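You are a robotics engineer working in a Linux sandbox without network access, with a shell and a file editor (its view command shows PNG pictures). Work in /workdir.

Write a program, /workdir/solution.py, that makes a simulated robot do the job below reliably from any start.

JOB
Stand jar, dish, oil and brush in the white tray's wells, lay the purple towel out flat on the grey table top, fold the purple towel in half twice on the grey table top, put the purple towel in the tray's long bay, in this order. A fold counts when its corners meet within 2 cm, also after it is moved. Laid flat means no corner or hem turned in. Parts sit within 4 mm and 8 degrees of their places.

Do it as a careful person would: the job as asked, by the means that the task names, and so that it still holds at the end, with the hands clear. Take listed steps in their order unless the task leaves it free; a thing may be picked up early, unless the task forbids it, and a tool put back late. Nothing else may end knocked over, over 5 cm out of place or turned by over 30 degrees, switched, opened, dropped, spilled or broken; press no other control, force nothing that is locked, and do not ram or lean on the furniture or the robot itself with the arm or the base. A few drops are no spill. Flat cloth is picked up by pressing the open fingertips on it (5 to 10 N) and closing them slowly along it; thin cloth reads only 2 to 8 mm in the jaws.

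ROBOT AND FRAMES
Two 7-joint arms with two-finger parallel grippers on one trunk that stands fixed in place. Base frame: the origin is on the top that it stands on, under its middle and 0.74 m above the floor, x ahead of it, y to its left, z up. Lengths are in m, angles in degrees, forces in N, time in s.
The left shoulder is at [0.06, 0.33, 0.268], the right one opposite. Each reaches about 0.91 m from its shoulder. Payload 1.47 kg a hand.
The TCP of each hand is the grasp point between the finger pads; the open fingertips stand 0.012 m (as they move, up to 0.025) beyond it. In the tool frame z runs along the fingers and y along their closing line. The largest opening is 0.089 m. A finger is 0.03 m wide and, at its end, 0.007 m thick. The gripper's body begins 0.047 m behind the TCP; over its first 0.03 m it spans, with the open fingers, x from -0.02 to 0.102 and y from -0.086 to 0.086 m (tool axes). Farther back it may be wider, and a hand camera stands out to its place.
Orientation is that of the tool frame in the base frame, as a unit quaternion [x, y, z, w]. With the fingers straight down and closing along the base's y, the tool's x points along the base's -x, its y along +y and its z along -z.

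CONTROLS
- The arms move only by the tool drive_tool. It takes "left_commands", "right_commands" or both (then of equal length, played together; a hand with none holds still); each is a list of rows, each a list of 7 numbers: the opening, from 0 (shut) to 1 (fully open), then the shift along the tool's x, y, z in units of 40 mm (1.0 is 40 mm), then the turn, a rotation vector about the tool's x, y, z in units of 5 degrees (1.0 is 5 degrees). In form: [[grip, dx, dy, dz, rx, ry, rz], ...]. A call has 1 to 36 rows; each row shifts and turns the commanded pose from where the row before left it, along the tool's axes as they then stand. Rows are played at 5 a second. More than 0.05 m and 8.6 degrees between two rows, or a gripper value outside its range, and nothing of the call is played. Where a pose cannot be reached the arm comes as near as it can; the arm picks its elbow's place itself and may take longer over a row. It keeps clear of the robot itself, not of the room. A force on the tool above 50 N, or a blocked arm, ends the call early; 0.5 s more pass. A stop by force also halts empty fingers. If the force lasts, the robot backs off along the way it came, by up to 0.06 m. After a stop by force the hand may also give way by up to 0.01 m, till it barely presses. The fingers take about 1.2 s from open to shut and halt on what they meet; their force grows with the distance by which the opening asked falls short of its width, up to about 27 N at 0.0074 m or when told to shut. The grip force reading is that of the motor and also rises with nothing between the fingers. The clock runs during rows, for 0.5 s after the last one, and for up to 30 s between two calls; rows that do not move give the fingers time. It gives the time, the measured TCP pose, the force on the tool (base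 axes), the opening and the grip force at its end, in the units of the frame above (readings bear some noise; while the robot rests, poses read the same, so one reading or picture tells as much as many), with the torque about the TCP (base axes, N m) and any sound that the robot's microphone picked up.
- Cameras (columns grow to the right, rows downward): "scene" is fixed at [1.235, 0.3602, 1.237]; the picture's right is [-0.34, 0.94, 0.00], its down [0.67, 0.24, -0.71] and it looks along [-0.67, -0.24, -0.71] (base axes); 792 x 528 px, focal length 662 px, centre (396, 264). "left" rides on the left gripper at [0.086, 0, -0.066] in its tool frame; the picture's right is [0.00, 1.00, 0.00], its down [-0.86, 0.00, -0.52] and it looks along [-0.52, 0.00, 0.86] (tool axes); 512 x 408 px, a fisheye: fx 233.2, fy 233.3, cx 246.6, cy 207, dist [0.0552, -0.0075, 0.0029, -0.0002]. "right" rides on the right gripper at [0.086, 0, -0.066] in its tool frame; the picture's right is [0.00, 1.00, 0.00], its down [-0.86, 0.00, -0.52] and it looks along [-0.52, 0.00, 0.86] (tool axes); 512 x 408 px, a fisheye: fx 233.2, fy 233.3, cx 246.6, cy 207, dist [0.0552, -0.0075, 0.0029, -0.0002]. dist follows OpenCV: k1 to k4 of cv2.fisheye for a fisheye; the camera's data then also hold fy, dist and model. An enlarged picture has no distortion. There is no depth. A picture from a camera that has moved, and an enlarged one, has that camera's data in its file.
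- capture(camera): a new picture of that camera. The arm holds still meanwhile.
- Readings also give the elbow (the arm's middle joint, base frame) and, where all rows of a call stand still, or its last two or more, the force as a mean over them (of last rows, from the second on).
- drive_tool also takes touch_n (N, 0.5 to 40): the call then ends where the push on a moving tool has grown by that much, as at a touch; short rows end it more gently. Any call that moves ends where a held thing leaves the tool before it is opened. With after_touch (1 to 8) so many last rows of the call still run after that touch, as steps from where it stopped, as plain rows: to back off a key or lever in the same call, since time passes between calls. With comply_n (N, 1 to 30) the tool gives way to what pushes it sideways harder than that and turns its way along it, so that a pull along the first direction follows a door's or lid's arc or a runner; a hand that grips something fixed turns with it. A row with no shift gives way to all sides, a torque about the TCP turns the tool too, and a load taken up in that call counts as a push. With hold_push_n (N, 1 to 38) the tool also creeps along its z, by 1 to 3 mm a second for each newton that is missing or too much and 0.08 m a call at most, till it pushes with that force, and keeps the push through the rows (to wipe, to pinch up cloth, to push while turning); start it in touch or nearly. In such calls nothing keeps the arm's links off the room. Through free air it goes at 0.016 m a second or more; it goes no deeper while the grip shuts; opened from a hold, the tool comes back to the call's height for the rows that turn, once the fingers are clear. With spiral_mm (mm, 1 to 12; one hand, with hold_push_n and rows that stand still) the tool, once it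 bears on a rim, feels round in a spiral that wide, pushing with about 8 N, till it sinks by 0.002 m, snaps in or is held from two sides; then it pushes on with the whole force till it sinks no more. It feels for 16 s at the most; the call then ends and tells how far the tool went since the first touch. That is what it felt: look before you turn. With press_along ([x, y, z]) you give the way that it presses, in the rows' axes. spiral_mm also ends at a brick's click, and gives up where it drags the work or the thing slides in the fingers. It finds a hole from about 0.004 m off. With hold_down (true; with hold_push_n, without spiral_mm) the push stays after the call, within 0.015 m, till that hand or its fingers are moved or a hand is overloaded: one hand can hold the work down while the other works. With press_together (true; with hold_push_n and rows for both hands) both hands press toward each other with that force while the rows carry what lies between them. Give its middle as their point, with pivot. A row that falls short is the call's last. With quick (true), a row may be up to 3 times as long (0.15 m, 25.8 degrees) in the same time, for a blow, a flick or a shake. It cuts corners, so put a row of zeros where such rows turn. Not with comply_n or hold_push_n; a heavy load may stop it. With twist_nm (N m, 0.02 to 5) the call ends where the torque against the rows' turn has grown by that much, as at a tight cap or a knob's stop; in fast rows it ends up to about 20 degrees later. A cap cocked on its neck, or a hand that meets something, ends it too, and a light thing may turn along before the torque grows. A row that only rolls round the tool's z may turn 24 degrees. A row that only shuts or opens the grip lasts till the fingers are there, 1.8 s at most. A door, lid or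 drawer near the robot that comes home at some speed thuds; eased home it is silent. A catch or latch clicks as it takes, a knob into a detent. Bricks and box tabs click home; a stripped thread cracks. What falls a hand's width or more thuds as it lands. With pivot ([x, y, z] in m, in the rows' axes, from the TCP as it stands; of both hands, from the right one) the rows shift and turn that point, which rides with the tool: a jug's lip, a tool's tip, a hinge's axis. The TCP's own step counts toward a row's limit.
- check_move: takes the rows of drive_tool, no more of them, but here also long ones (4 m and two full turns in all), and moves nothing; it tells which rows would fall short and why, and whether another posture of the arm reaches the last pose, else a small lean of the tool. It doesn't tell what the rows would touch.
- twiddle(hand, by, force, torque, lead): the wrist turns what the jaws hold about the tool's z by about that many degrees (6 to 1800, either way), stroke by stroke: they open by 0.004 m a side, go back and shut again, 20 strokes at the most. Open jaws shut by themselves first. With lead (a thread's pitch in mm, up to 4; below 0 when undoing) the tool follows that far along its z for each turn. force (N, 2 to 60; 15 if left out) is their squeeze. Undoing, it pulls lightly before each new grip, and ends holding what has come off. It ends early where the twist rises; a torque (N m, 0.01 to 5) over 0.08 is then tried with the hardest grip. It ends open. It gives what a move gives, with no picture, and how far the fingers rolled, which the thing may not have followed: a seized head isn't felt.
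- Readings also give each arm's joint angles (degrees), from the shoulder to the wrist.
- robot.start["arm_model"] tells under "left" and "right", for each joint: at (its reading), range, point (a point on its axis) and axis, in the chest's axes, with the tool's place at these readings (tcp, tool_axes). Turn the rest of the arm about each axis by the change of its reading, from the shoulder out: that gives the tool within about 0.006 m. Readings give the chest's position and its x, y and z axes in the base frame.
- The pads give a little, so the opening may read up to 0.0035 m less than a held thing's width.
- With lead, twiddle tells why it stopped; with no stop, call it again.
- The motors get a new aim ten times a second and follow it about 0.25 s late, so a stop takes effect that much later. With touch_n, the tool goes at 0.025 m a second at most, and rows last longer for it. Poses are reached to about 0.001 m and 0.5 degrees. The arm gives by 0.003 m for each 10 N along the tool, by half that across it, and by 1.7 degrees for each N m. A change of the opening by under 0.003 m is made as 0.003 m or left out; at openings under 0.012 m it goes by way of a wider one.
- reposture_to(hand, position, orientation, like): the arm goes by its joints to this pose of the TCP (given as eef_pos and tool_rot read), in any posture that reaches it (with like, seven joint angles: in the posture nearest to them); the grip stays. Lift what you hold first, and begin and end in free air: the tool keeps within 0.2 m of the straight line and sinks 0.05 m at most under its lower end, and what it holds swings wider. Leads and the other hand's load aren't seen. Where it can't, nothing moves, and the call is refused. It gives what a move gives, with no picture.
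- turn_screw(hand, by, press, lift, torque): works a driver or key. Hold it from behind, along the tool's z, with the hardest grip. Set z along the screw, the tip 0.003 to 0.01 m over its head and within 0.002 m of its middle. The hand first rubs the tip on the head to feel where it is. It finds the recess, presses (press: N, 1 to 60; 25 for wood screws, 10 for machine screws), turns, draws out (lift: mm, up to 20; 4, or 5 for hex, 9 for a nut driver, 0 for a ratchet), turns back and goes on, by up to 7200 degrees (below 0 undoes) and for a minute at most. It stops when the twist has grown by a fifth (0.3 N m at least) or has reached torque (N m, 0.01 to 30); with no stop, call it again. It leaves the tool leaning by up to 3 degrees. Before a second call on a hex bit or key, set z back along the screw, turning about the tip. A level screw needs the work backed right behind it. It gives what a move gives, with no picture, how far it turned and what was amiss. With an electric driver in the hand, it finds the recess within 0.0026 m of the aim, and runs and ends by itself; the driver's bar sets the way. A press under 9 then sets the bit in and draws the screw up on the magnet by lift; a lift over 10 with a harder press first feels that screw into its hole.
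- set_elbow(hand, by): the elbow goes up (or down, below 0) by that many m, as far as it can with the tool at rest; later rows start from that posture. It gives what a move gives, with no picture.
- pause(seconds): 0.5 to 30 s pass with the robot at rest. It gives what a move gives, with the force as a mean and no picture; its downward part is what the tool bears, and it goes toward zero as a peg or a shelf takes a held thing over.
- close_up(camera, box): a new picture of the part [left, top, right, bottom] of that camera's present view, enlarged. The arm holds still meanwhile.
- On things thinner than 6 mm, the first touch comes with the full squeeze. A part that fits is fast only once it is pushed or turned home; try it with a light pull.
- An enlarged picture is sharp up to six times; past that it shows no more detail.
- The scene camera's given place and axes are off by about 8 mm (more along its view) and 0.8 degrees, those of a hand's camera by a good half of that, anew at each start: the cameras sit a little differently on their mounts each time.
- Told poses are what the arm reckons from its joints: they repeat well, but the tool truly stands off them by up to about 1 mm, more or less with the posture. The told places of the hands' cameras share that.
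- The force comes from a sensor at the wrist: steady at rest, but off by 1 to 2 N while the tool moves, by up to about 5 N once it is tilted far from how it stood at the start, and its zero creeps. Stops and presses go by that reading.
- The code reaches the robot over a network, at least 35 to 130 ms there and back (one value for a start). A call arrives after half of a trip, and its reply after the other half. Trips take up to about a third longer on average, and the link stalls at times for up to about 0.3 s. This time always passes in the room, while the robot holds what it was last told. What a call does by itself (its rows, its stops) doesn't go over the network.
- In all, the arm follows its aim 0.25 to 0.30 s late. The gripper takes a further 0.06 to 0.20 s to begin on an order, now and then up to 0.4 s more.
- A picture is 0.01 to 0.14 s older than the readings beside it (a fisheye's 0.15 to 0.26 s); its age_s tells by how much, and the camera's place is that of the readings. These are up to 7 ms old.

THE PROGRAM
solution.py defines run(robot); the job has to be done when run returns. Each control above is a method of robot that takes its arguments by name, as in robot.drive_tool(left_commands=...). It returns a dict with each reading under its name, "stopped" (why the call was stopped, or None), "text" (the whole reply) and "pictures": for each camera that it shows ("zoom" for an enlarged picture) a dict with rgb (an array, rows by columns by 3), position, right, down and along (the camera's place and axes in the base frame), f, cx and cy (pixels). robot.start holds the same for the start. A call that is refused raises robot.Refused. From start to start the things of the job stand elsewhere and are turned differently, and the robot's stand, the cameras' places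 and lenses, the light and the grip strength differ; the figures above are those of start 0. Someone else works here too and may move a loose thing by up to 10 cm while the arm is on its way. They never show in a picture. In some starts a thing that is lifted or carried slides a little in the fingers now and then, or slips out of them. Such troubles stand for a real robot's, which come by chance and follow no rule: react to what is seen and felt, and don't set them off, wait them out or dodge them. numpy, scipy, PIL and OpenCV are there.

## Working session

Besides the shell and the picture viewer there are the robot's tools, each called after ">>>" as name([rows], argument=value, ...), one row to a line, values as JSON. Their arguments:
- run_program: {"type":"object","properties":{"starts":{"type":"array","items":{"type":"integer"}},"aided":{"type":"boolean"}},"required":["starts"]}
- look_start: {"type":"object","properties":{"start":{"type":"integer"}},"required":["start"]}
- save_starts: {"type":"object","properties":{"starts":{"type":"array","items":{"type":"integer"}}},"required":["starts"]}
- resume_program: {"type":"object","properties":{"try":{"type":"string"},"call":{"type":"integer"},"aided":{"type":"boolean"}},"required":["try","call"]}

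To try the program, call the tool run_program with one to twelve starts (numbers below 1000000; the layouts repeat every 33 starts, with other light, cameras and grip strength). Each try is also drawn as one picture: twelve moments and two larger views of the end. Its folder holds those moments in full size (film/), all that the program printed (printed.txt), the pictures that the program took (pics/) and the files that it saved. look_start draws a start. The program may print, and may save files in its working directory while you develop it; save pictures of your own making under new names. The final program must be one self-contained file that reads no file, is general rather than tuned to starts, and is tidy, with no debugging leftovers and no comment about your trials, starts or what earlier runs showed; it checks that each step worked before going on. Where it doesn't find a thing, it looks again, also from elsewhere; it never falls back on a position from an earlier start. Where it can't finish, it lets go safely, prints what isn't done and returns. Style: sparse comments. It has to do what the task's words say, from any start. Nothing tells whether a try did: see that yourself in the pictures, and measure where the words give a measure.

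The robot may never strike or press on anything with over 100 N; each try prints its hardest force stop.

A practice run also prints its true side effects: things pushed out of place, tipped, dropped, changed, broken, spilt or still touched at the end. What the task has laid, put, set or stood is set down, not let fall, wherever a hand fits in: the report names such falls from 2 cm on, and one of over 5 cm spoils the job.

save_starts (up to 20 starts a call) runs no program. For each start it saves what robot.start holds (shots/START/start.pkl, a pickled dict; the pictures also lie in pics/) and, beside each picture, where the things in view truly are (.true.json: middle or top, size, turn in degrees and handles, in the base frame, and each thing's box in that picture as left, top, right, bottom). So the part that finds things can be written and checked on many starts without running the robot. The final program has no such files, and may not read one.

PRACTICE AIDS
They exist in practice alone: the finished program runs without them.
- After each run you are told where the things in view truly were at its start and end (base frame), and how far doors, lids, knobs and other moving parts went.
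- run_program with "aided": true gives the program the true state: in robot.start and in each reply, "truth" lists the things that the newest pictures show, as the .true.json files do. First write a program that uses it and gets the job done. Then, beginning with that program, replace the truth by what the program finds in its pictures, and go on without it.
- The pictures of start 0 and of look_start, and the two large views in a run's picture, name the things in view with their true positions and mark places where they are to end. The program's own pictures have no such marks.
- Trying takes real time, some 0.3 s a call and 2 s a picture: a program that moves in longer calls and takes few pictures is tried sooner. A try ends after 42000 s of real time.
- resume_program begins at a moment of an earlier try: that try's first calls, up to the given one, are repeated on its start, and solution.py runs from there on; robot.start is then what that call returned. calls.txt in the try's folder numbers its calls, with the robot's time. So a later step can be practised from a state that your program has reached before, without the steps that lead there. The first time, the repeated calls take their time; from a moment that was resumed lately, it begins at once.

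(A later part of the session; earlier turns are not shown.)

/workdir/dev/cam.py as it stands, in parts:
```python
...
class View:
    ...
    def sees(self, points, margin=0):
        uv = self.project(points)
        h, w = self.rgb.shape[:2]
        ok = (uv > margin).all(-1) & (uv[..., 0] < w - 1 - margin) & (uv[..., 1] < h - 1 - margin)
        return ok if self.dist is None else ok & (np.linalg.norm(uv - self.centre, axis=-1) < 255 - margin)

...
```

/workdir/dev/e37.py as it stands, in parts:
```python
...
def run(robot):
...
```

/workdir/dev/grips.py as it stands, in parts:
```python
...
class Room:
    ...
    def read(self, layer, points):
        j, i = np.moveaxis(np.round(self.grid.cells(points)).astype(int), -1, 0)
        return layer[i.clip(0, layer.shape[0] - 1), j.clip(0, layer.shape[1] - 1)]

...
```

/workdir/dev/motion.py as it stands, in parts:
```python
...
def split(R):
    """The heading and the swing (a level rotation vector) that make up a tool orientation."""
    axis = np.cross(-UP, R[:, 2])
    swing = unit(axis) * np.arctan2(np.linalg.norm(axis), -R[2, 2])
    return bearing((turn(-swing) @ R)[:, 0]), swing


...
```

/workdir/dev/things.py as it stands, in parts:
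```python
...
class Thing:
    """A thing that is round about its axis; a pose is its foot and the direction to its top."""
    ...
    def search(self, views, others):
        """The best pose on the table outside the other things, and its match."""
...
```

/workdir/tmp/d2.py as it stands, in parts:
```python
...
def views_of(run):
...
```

>>> run_program(starts=[19,3,5,10,29,31,8,4], aided=true)

```text
start 19: the program ran to its end; ended at 1311 s after 718 calls; force stops 0; side effects: none; picture: runs/075_start19/film.png
truly, at the start (base frame, m): manicure tray middle [0.383, 0.299, 0.009], turned -16.0 degrees; hand cream jar middle [0.316, -0.345, 0.024], turned 153.0 degrees; dappen dish middle [0.265, -0.41, 0.021], turned 90.0 degrees; cuticle oil bottle middle [0.166, -0.447, 0.013], turned 96.0 degrees; dust brush middle [0.349, -0.418, 0.012], turned -87.0 degrees; purple towel middle [0.484, -0.37, 0.022], its own corners [[0.398, -0.302, 0.027], [0.608, -0.326, 0.004], [0.493, -0.483, 0.003], [0.475, -0.295, 0.007]], 27% lying open; grey table top top [0.225, -0.05, 0.0], turned 90.0 degrees; tray's long bay top [0.373, 0.265, 0.004], turned -16.0 degrees
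truly, at the end (base frame, m): manicure tray middle [0.4, 0.262, 0.009], turned -1.0 degrees; hand cream jar middle [0.338, 0.397, 0.023], turned 140.0 degrees; dappen dish middle [0.393, 0.396, 0.019], turned 108.0 degrees; cuticle oil bottle middle [0.438, 0.395, 0.042], turned 103.0 degrees; dust brush middle [0.478, 0.395, 0.042], turned 179.0 degrees; purple towel middle [0.484, -0.37, 0.022], its own corners [[0.399, -0.302, 0.027], [0.608, -0.326, 0.004], [0.493, -0.483, 0.003], [0.475, -0.295, 0.007]], 27% lying open; grey table top top [0.225, -0.05, 0.0], turned 90.0 degrees; tray's long bay top [0.4, 0.226, 0.004], turned -1.0 degrees; care board middle [0.265, -0.37, 0.003], turned 90.0 degrees
ok {'dish': 2, 'oil': 2, 'brush': 3}

start 3: the program ran to its end; ended at 1439 s after 812 calls; force stops 0; side effects: none; picture: runs/075_start3/film.png
truly, at the start (base frame, m): manicure tray middle [0.359, 0.288, 0.009], turned -176.0 degrees; hand cream jar middle [0.303, -0.252, 0.024], turned 85.0 degrees; dappen dish middle [0.298, -0.496, 0.021], turned -130.0 degrees; cuticle oil bottle middle [0.29, -0.441, 0.044], turned -80.0 degrees; dust brush middle [0.214, -0.353, 0.038], turned 13.0 degrees; purple towel middle [0.45, -0.299, 0.022], its own corners [[0.372, -0.222, 0.027], [0.578, -0.267, 0.004], [0.447, -0.412, 0.003], [0.449, -0.222, 0.007]], 27% lying open; grey table top top [0.225, -0.05, 0.0], turned 90.0 degrees; tray's long bay top [0.357, 0.324, 0.004], turned -176.0 degrees
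truly, at the end (base frame, m): manicure tray middle [0.402, 0.257, 0.009], turned 0.0 degrees; hand cream jar middle [0.336, 0.392, 0.023], turned 101.0 degrees; dappen dish middle [0.392, 0.392, 0.019], turned 50.0 degrees; cuticle oil bottle middle [0.436, 0.392, 0.042], turned -75.0 degrees; dust brush middle [0.476, 0.392, 0.042], turned 45.0 degrees; purple towel middle [0.45, -0.299, 0.022], its own corners [[0.372, -0.222, 0.027], [0.578, -0.267, 0.004], [0.447, -0.412, 0.003], [0.449, -0.222, 0.007]], 27% lying open; grey table top top [0.225, -0.05, 0.0], turned 90.0 degrees; tray's long bay top [0.402, 0.221, 0.004], turned 0.0 degrees; care board middle [0.278, -0.387, 0.003], turned 95.0 degrees
ok {'dish': 2, 'oil': 2, 'brush': 3}

start 5: the program ran to its end; ended at 1081 s after 601 calls; force stops 0; side effects: none; picture: runs/075_start5/film.png
truly, at the start (base frame, m): manicure tray middle [0.352, 0.275, 0.009], turned -164.0 degrees; hand cream jar middle [0.303, -0.233, 0.024], turned 0.0 degrees; dappen dish middle [0.294, -0.327, 0.021], turned -174.0 degrees; cuticle oil bottle middle [0.236, -0.318, 0.044], turned 121.0 degrees; dust brush middle [0.242, -0.455, 0.044], turned 85.0 degrees; purple towel middle [0.446, -0.392, 0.022], its own corners [[0.361, -0.324, 0.027], [0.571, -0.348, 0.004], [0.454, -0.505, 0.003], [0.438, -0.317, 0.007]], 27% lying open; grey table top top [0.225, -0.05, 0.0], turned 90.0 degrees; tray's long bay top [0.342, 0.31, 0.004], turned -164.0 degrees; care board middle [0.25, -0.36, 0.003], turned 85.0 degrees
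truly, at the end (base frame, m): manicure tray middle [0.4, 0.262, 0.009], turned 0.0 degrees; hand cream jar middle [0.334, 0.396, 0.023], turned 24.0 degrees; dappen dish middle [0.392, 0.395, 0.019], turned -168.0 degrees; cuticle oil bottle middle [0.435, 0.395, 0.042], turned -11.0 degrees; dust brush middle [0.475, 0.397, 0.042], turned 74.0 degrees; purple towel middle [0.446, -0.392, 0.022], its own corners [[0.361, -0.324, 0.027], [0.571, -0.348, 0.004], [0.454, -0.505, 0.003], [0.438, -0.317, 0.007]], 27% lying open; grey table top top [0.225, -0.05, 0.0], turned 90.0 degrees; tray's long bay top [0.4, 0.226, 0.004], turned 0.0 degrees; care board middle [0.25, -0.36, 0.003], turned 85.0 degrees
ok {'dish': 2, 'oil': 2, 'brush': 3}

start 10: the program ran to its end; ended at 1277 s after 775 calls; force stops 0; side effects: none; picture: runs/075_start10/film.png
truly, at the start (base frame, m): manicure tray middle [0.32, 0.268, 0.009], turned -116.0 degrees; hand cream jar middle [0.272, -0.26, 0.025], turned 85.0 degrees; dappen dish middle [0.221, -0.374, 0.021], turned 59.0 degrees; cuticle oil bottle middle [0.179, -0.241, 0.013], turned 86.0 degrees; dust brush middle [0.297, -0.463, 0.044], turned -113.0 degrees; purple towel middle [0.46, -0.417, 0.022], its own corners [[0.388, -0.335, 0.027], [0.59, -0.395, 0.004], [0.448, -0.53, 0.003], [0.465, -0.341, 0.007]], 27% lying open; grey table top top [0.225, -0.05, 0.0], turned 90.0 degrees; tray's long bay top [0.287, 0.284, 0.004], turned -116.0 degrees
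truly, at the end (base frame, m): manicure tray middle [0.4, 0.261, 0.009], turned 0.0 degrees; hand cream jar middle [0.336, 0.396, 0.023], turned 86.0 degrees; dappen dish middle [0.392, 0.395, 0.019], turned 9.0 degrees; cuticle oil bottle middle [0.436, 0.395, 0.042], turned 107.0 degrees; dust brush middle [0.475, 0.395, 0.042], turned -16.0 degrees; purple towel middle [0.46, -0.417, 0.022], its own corners [[0.388, -0.335, 0.027], [0.59, -0.395, 0.004], [0.448, -0.53, 0.003], [0.465, -0.341, 0.007]], 27% lying open; grey table top top [0.225, -0.05, 0.0], turned 90.0 degrees; tray's long bay top [0.399, 0.225, 0.004], turned 0.0 degrees; care board middle [0.265, -0.345, 0.003], turned 85.0 degrees
ok {'dish': 2, 'oil': 2, 'brush': 3}

start 29: the program ran to its end; ended at 1116 s after 635 calls; force stops 0; side effects: none; picture: runs/075_start29/film.png
truly, at the start (base frame, m): manicure tray middle [0.338, 0.238, 0.009], turned -99.0 degrees; hand cream jar middle [0.225, -0.282, 0.025], turned -147.0 degrees; dappen dish middle [0.255, -0.377, 0.021], turned -158.0 degrees; cuticle oil bottle middle [0.369, -0.329, 0.014], turned -93.0 degrees; dust brush middle [0.175, -0.433, 0.012], turned 91.0 degrees; purple towel middle [0.471, -0.393, 0.021], its own corners [[0.384, -0.344, 0.009], [0.589, -0.334, 0.004], [0.493, -0.504, 0.003], [0.457, -0.321, 0.007]], 27% lying open; grey table top top [0.225, -0.05, 0.0], turned 90.0 degrees; tray's long bay top [0.302, 0.243, 0.004], turned -99.0 degrees
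truly, at the end (base frame, m): manicure tray middle [0.403, 0.263, 0.009], turned 0.0 degrees; hand cream jar middle [0.339, 0.397, 0.023], turned -150.0 degrees; dappen dish middle [0.393, 0.397, 0.019], turned -151.0 degrees; cuticle oil bottle middle [0.439, 0.397, 0.042], turned -165.0 degrees; dust brush middle [0.479, 0.396, 0.042], turned 17.0 degrees; purple towel middle [0.471, -0.393, 0.022], its own corners [[0.379, -0.339, 0.019], [0.589, -0.334, 0.004], [0.493, -0.504, 0.003], [0.458, -0.321, 0.005]], 27% lying open; grey table top top [0.225, -0.05, 0.0], turned 90.0 degrees; tray's long bay top [0.403, 0.227, 0.004], turned 0.0 degrees; care board middle [0.26, -0.374, 0.003], turned 87.0 degrees
ok {'dish': 2, 'oil': 2, 'brush': 3}

start 31: the program ran to its end; ended at 1297 s after 821 calls; force stops 0; side effects: care brush on the floor; picture: runs/075_start31/film.png
truly, at the start (base frame, m): manicure tray middle [0.383, 0.263, 0.009], turned -69.0 degrees; hand cream jar middle [0.23, -0.28, 0.025], turned -60.0 degrees; dappen dish middle [0.26, -0.37, 0.021], turned -102.0 degrees; cuticle oil bottle middle [0.364, -0.292, 0.025], turned 15.0 degrees; dust brush middle [0.365, -0.411, 0.016], turned 68.0 degrees; purple towel middle [0.448, -0.343, 0.021], its own corners [[0.374, -0.27, 0.023], [0.572, -0.307, 0.004], [0.447, -0.457, 0.003], [0.443, -0.268, 0.003]], 26% lying open; grey table top top [0.225, -0.05, 0.0], turned 90.0 degrees; tray's long bay top [0.349, 0.25, 0.004], turned -69.0 degrees; care board middle [0.267, -0.372, 0.003], turned 87.0 degrees
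truly, at the end (base frame, m): manicure tray middle [0.402, 0.259, 0.009], turned 0.0 degrees; hand cream jar middle [0.335, 0.393, 0.023], turned -60.0 degrees; dappen dish middle [0.392, 0.393, 0.019], turned -43.0 degrees; cuticle oil bottle middle [0.437, 0.393, 0.042], turned -13.0 degrees; purple towel middle [0.445, -0.346, 0.021], its own corners [[0.359, -0.277, 0.027], [0.572, -0.307, 0.004], [0.453, -0.459, 0.003], [0.437, -0.275, 0.01]], 28% lying open; grey table top top [0.225, -0.05, 0.0], turned 90.0 degrees; tray's long bay top [0.402, 0.223, 0.004], turned 0.0 degrees; care board middle [0.267, -0.372, 0.003], turned 87.0 degrees
truly, parts that move: pink order box inner wall turns from 90 (shut) to 0 (open) degrees: -0 at the start, -0 to -0 on the way, -0 at the end; first divider vane turns from -36 (shut) to 36 (open) degrees: 0 at the start, 0 to 0 on the way, 0 at the end; fourth divider vane turns from -36 (shut) to 36 (open) degrees: 0 at the start, 0 to 0 on the way, 0 at the end; fifth divider vane turns from -36 (shut) to 36 (open) degrees: 0 at the start, 0 to 0 on the way, 0 at the end; third divider vane turns from -36 (shut) to 36 (open) degrees: 0 at the start, 0 to 0 on the way, 0 at the end; sixth divider vane turns from -36 (shut) to 36 (open) degrees: 0 at the start, 0 to 0 on the way, 0 at the end; second divider vane turns from -36 (shut) to 36 (open) degrees: 0 at the start, 0 to 0 on the way, 0 at the end
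the brush is nowhere to be seen {'dish': 2, 'oil': 2, 'brush': 1}

start 8: the program ran to its end; ended at 1317 s after 755 calls; force stops 0; side effects: none; picture: runs/075_start8/film.png
truly, at the start (base frame, m): manicure tray middle [0.355, 0.228, 0.009], turned -92.0 degrees; hand cream jar middle [0.284, -0.233, 0.023], turned -111.0 degrees; dappen dish middle [0.275, -0.4, 0.021], turned -103.0 degrees; cuticle oil bottle middle [0.224, -0.48, 0.044], turned -179.0 degrees; dust brush middle [0.29, -0.303, 0.044], turned -143.0 degrees; purple towel middle [0.45, -0.348, 0.022], its own corners [[0.364, -0.281, 0.027], [0.574, -0.303, 0.004], [0.46, -0.461, 0.003], [0.441, -0.273, 0.007]], 27% lying open; grey table top top [0.225, -0.05, 0.0], turned 90.0 degrees; tray's long bay top [0.319, 0.23, 0.004], turned -92.0 degrees; care board middle [0.265, -0.37, 0.003], turned 90.0 degrees
truly, at the end (base frame, m): manicure tray middle [0.413, 0.261, 0.009], turned -3.0 degrees; hand cream jar middle [0.355, 0.398, 0.023], turned -114.0 degrees; dappen dish middle [0.411, 0.396, 0.019], turned -143.0 degrees; cuticle oil bottle middle [0.456, 0.392, 0.042], turned 151.0 degrees; dust brush middle [0.496, 0.39, 0.042], turned 118.0 degrees; purple towel middle [0.45, -0.348, 0.022], its own corners [[0.364, -0.281, 0.027], [0.574, -0.303, 0.004], [0.46, -0.461, 0.003], [0.441, -0.273, 0.007]], 27% lying open; grey table top top [0.225, -0.05, 0.0], turned 90.0 degrees; tray's long bay top [0.411, 0.225, 0.004], turned -3.0 degrees; care board middle [0.265, -0.37, 0.003], turned 90.0 degrees
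ok {'dish': 2, 'oil': 2, 'brush': 3}

start 4: the program ran to its end; ended at 1118 s after 641 calls; force stops 0; side effects: none; picture: runs/075_start4/film.png
truly, at the start (base frame, m): manicure tray middle [0.322, 0.293, 0.009], turned -109.0 degrees; hand cream jar middle [0.225, -0.28, 0.025], turned 108.0 degrees; dappen dish middle [0.232, -0.465, 0.02], turned 86.0 degrees; cuticle oil bottle middle [0.21, -0.355, 0.044], turned 161.0 degrees; dust brush middle [0.296, -0.449, 0.044], turned -155.0 degrees; purple towel middle [0.451, -0.332, 0.022], its own corners [[0.358, -0.274, 0.027], [0.57, -0.274, 0.004], [0.472, -0.444, 0.003], [0.434, -0.258, 0.007]], 27% lying open; grey table top top [0.225, -0.05, 0.0], turned 90.0 degrees; tray's long bay top [0.288, 0.304, 0.004], turned -109.0 degrees
truly, at the end (base frame, m): manicure tray middle [0.399, 0.28, 0.009], turned 0.0 degrees; hand cream jar middle [0.333, 0.413, 0.023], turned 110.0 degrees; dappen dish middle [0.39, 0.414, 0.019], turned 52.0 degrees; cuticle oil bottle middle [0.434, 0.414, 0.042], turned 153.0 degrees; dust brush middle [0.474, 0.414, 0.042], turned -165.0 degrees; purple towel middle [0.451, -0.332, 0.022], its own corners [[0.359, -0.274, 0.026], [0.57, -0.274, 0.004], [0.472, -0.444, 0.003], [0.434, -0.258, 0.007]], 27% lying open; grey table top top [0.225, -0.05, 0.0], turned 90.0 degrees; tray's long bay top [0.4, 0.244, 0.004], turned 0.0 degrees; care board middle [0.251, -0.36, 0.003], turned 108.0 degrees
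ok {'dish': 2, 'oil': 2, 'brush': 3}
```

```bash
cd /workdir; for r in runs/075_*; do echo "== $r"; grep -E "DROP|NUDGE|FEEL|!!|False w|hover False" $r/log.txt | grep -v "held thing left" | cut -c1-150 | sed -E 's/ [0-9]+s [0-9]+m\]/]/'; done
```

```text
== runs/075_start10
 DROP [147] dish [0.395, 0.0, 0.015] 0
 FEEL [164] False sunk 6 0
 DROP [188] dish [0.34, 0.126, 0.022] 90
 FEEL [220] True sunk 0 180
 DROP [379] oil [0.439, 0.36, 0.042] 0
 DROP [488] oil [0.438, 0.18, 0.042] 0
 DROP [557] brush [0.38, 0.188, 0.042] 0
 DROP [592] brush [0.437, 0.313, 0.017] 86
 DROP [643] brush [0.44, 0.156, 0.024] 104
== runs/075_start19
 DROP [146] dish [0.403, 0.307, 0.019] 0
 FEEL [178] True sunk -6 90
 FEEL [212] True sunk 0 180
!! [230] drive_tool  ['right hand out of reach, approached as far as the arm can: row 1 (row 1: the arm would meet the other arm; short by 0.0
 DROP [309] dish [0.398, 0.333, 0.019] 0
 FEEL [340] True sunk -6 90
 FEEL [374] False sunk 8 0
 DROP [432] oil [0.399, 0.021, 0.013] 90
 DROP [485] oil [0.426, 0.149, 0.017] 90
 DROP [570] brush [0.346, 0.157, 0.017] 86
 DROP [621] brush [0.46, 0.234, 0.042] 0
 DROP [656] brush [0.455, 0.312, 0.017] 86
== runs/075_start29
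 DROP [147] dish [0.419, 0.025, 0.015] 0
 FEEL [164] False sunk 6 0
 DROP [188] dish [0.398, 0.336, 0.019] 0
 FEEL [220] False sunk 7 0
 DROP [296] oil [0.434, 0.345, 0.022] 82
 DROP [347] oil [0.399, 0.166, 0.042] 0
 DROP [459] brush [0.434, 0.156, 0.042] 0
 DROP [494] brush [0.479, 0.371, 0.028] 86
 DROP [572] brush [0.432, 0.073, 0.024] 66
== runs/075_start3
 shut [98] left jar False w 0.0 sc 0 hd 90 lean 0 pitch 0 dz -0.6
 DROP [221] dish [0.421, 0.126, 0.022] 90
 FEEL [253] True sunk 0 90
 DROP [350] dish [0.406, 0.256, 0.019] 0
 FEEL [382] True sunk -5 90
 FEEL [416] True sunk 1 90
 DROP [517] oil [0.441, 0.416, 0.03] 88
 DROP [568] oil [0.436, 0.338, 0.042] 0
 DROP [637] brush [0.447, 0.279, 0.017] 86
 DROP [688] brush [0.435, 0.171, 0.042] 0
 DROP [723] brush [0.358, 0.242, 0.017] 86
== runs/075_start31
 shut [137] left dish False w 0.0 sc 0 hd 90 lean 0 pitch 0 dz -0.6
 DROP [176] dish [0.384, 0.298, 0.019] 0
 FEEL [208] True sunk -6 83
 shut [227] right dish False w 30.3 sc 28 hd -81 lean -22 pitch 68 dz -0.5
 FEEL [261] True sunk 1 180
!! [279] drive_tool  ['right hand out of reach, approached as far as the arm can: row 1 (row 1: the arm would meet the other arm; short by 0.0
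 DROP [358] dish [0.431, 0.139, 0.022] 83
 FEEL [390] False sunk 6 0
 DROP [448] oil [0.386, 0.264, 0.042] 0
 DROP [484] oil [0.339, 0.303, 0.042] 0
 DROP [553] brush [0.404, -0.049, -0.697] 26
!! failed [642] stand_things the brush is nowhere to be seen @ ['stand_things', 'fill_wells', 'find']
!! failed [731] stand_things the brush is nowhere to be seen @ ['stand_things', 'fill_wells', 'find']
!! failed [820] stand_things the brush is nowhere to be seen @ ['stand_things', 'fill_wells', 'find']
== runs/075_start4
 DROP [148] dish [0.393, 0.038, 0.015] 0
 FEEL [165] False sunk 7 0
 DROP [189] dish [0.372, 0.117, 0.019] 0
 FEEL [221] False sunk 8 0
 DROP [297] oil [0.439, 0.268, 0.042] 0
 DROP [333] oil [0.38, 0.308, 0.042] 0
 DROP [442] brush [0.44, 0.097, 0.025] 65
 hover False brush e[-1, -1, -2] tilt 69/65 False
 DROP [544] brush [0.453, 0.178, 0.042] 0
 DROP [579] brush [0.406, 0.31, 0.017] 86
== runs/075_start5
 DROP [148] dish [0.415, 0.191, 0.019] 0
 FEEL [180] False sunk 7 0
 DROP [204] dish [0.408, 0.187, 0.019] 0
 FEEL [236] False sunk 6 0
 DROP [312] oil [0.363, 0.068, 0.021] 77
 DROP [364] oil [0.433, 0.053, 0.019] 79
 DROP [469] brush [0.461, 0.296, 0.017] 86
 DROP [520] brush [0.434, 0.171, 0.042] 0
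 DROP [555] brush [0.436, 0.336, 0.042] 0
== runs/075_start8
 DROP [147] dish [0.41, 0.256, 0.019] 0
 FEEL [179] True sunk -6 83
 FEEL [213] False sunk 7 180
 hover False dish e[60, -27, 0] tilt 0/180 False
 DROP [260] dish [0.365, 0.153, 0.019] 180
 FEEL [292] True sunk 0 180
 DROP [421] oil [0.472, 0.217, 0.042] 0
 DROP [457] oil [0.433, 0.395, 0.028] 96
 DROP [542] brush [0.478, 0.315, 0.017] 86
 DROP [642] brush [0.439, 0.108, 0.024] 104
 DROP [693] brush [0.487, 0.348, 0.025] 73
```

```bash
cd /workdir; for r in runs/075_*; do echo $r $(grep -E "^wells.*\| dish" $r/log.txt | tail -1 | sed 's/.*|//'); done; sed -n '/DROP \[221/,/DROP \[350/p' runs/075_start3/log.txt | cut -c1-110; cat > tmp/d4.py <<'E'
exec(open('tmp/d2.py').read().split("th=Thing")[0])
from multiprocessing import Pool
def f(run):
    out=[]
    for n,V,t in views_of(run):
        c=np.array(t['centre'])
        if n<140 or c[1]>0.37 or sum(v.sees(c,10) for v in V)<2: continue
        th=Thing('dish'); th.upright_odds=9; u=th.search(V,[]); th.upright_odds=-9; l=th.search(V,[])
        out.append('%s %d y %.2f tilt %d up %.2f lying-up %.2f'%(run[5:],n,c[1],t['tilt'],u[2],l[2]-1.35-u[2]))
    return out
with Pool(6) as P: R=sum(P.map(f,[r[:-10] for r in glob.glob('runs/07[45]_*/views.pkl')]),[])
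print('\n'.join(sorted(R,key=lambda s:(int(s.split()[5])>45,float(s.split()[3])))))
E
python3 tmp/d4.py
```

```text
runs/075_start10 dish e[-1, 0, 0] tilt 0/0
runs/075_start19 dish e[0, 0, 0] tilt 0/0
runs/075_start29 dish e[1, 0, 0] tilt 0/0
runs/075_start3 dish e[-1, -1, 0] tilt 0/0
runs/075_start31 dish e[0, -1, 0] tilt 0/0
runs/075_start4 dish e[0, -1, 0] tilt 0/0
runs/075_start5 dish e[-2, 0, 0] tilt 0/0
runs/075_start8 dish e[1, 0, 0] tilt 0/0
 DROP [221 423s 8m] dish [0.421, 0.126, 0.022] 90
 carried False [391, 390, 46] hd 0 miss [26, -244, 98] j [ 11.  -6.  16. 139.   2.  48.  26.]
survey [233 435s 8m] [0.4172 0.1465] | dish e[-2, 3, -2] tilt 91/90 0.59 | oil e[-2, 0, 3] tilt 0/0 0.29 | bru
 hover True dish e[0, 3, -2] tilt 92/90 0.87
 shut [240 448s 8m] left dish True w 35.8 sc 27 hd -89 lean -29 pitch 63 dz -0.1
 carried True [444, -44, 29] hd -106 miss [0, 0, 21] j [  -3.   38.   31.  119.   72.   48. -145.]
 hover True dish e[20, -182, -7] tilt 0/90 0.81
 FEEL [253 473s 9m] True sunk 0 90
 hover True oil e[-1, 0, 3] tilt 0/0 0.07
 shut [263 494s 9m] right oil True w 25.9 sc 32 hd 104 lean 8 pitch 8 dz -0.3
 carried True [361, 18, 38] hd 109 miss [2, 1, 21] j [ 16.  15.  31. 134.  -0.  30. -64.]
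 hover True brush e[-2, 0, 0] tilt 0/0 0.65
 shut [278 522s 9m] right brush True w 22.7 sc 31 hd 2 lean -29 pitch -29 dz -0.5
 carried True [323, -101, 33] hd -19 miss [1, -1, 20] j [ 14.  11.  16. 137.  23.  55.  32.]
 hover True dish e[21, -182, -7] tilt 180/90 0.71
 shut [293 549s 10m] right dish True w 35.8 sc 1 hd 130 lean 64 pitch -116 dz 0.6
 carried True [429, -55, 33] hd 155 miss [1, 0, 20] j [ 69.  15. -26. 137. -43.  27. -73.]
survey [311 573s 10m] [ 0.44 -0.06] | dish e[0, 0, 1] tilt 88/90 0.77 | oil e[-2, 0, 1] tilt 0/0 0.35 | brush 
 hover True dish e[0, 0, 0] tilt 90/90 0.91
 shut [318 587s 10m] right dish True w 35.8 sc 28 hd -25 lean -22 pitch 68 dz 0.3
 carried True [471, 35, 27] hd -60 miss [1, 0, 21] j [ 78.  62. -24.  74. -34.  88. 133.]
wells [333 614s 11m] [0.4004 0.2575 0.194 ] empty ['dish', 'oil', 'brush'] | jar e[-1, -1, 0] tilt 0/0
 hover True dish e[-1, -1, 0] tilt 0/0 0.76
 DROP [350 650s 12m] dish [0.406, 0.256, 0.019] 0
074_start12 177 y -0.17 tilt 0 up 0.71 lying-up -0.04
074_start19 202 y -0.17 tilt 0 up 0.73 lying-up -0.06
074_start9 180 y -0.14 tilt 0 up 0.68 lying-up -0.04
074_start12 204 y -0.09 tilt 0 up 0.68 lying-up -0.05
074_start1 235 y -0.09 tilt 0 up 0.73 lying-up -0.04
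074_start16 177 y -0.07 tilt 0 up 0.58 lying-up -0.00
075_start10 159 y 0.00 tilt 0 up 0.56 lying-up -0.01
075_start31 151 y 0.01 tilt 0 up 0.69 lying-up -0.03
075_start29 159 y 0.03 tilt 0 up 0.65 lying-up -0.03
075_start4 160 y 0.04 tilt 0 up 0.65 lying-up -0.03
074_start9 222 y 0.10 tilt 0 up 0.71 lying-up -0.08
074_start1 269 y 0.10 tilt 0 up 0.70 lying-up -0.05
075_start4 201 y 0.12 tilt 0 up 0.45 lying-up 0.01
074_start1 193 y 0.14 tilt 0 up 0.49 lying-up -0.01
075_start5 160 y 0.19 tilt 0 up 0.34 lying-up 0.03
075_start5 216 y 0.19 tilt 0 up 0.33 lying-up 0.02
074_start2 207 y 0.22 tilt 0 up 0.28 lying-up 0.03
075_start8 159 y 0.26 tilt 0 up 0.33 lying-up 0.03
075_start3 362 y 0.26 tilt 0 up 0.25 lying-up 0.04
074_start0 194 y 0.29 tilt 0 up 0.27 lying-up 0.03
075_start31 188 y 0.30 tilt 0 up 0.30 lying-up 0.04
075_start19 158 y 0.31 tilt 0 up 0.23 lying-up 0.05
075_start19 321 y 0.33 tilt 0 up 0.25 lying-up 0.01
075_start29 200 y 0.34 tilt 0 up 0.38 lying-up 0.02
075_start19 270 y -0.10 tilt 83 up 0.73 lying-up 0.05
075_start3 444 y -0.10 tilt 90 up 0.73 lying-up 0.05
075_start10 263 y -0.10 tilt 90 up 0.67 lying-up 0.06
075_start31 220 y -0.06 tilt 83 up 0.69 lying-up 0.05
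075_start31 240 y -0.06 tilt 90 up 0.73 lying-up 0.05
075_start31 319 y -0.06 tilt 88 up 0.75 lying-up 0.03
075_start19 191 y -0.06 tilt 90 up 0.71 lying-up 0.05
075_start8 192 y -0.06 tilt 83 up 0.63 lying-up 0.06
075_start3 311 y -0.06 tilt 90 up 0.72 lying-up 0.05
075_start19 353 y -0.02 tilt 83 up 0.74 lying-up 0.05
075_start3 395 y -0.02 tilt 90 up 0.71 lying-up 0.04
075_start8 235 y 0.01 tilt 180 up 0.77 lying-up -0.06
075_start8 348 y 0.02 tilt 90 up 0.73 lying-up 0.04
075_start3 233 y 0.13 tilt 90 up 0.51 lying-up 0.06
075_start10 200 y 0.13 tilt 90 up 0.50 lying-up 0.07
075_start31 370 y 0.14 tilt 83 up 0.52 lying-up 0.09
075_start8 272 y 0.15 tilt 180 up 0.47 lying-up 0.01
074_start1 310 y 0.30 tilt 90 up 0.44 lying-up 0.07
```

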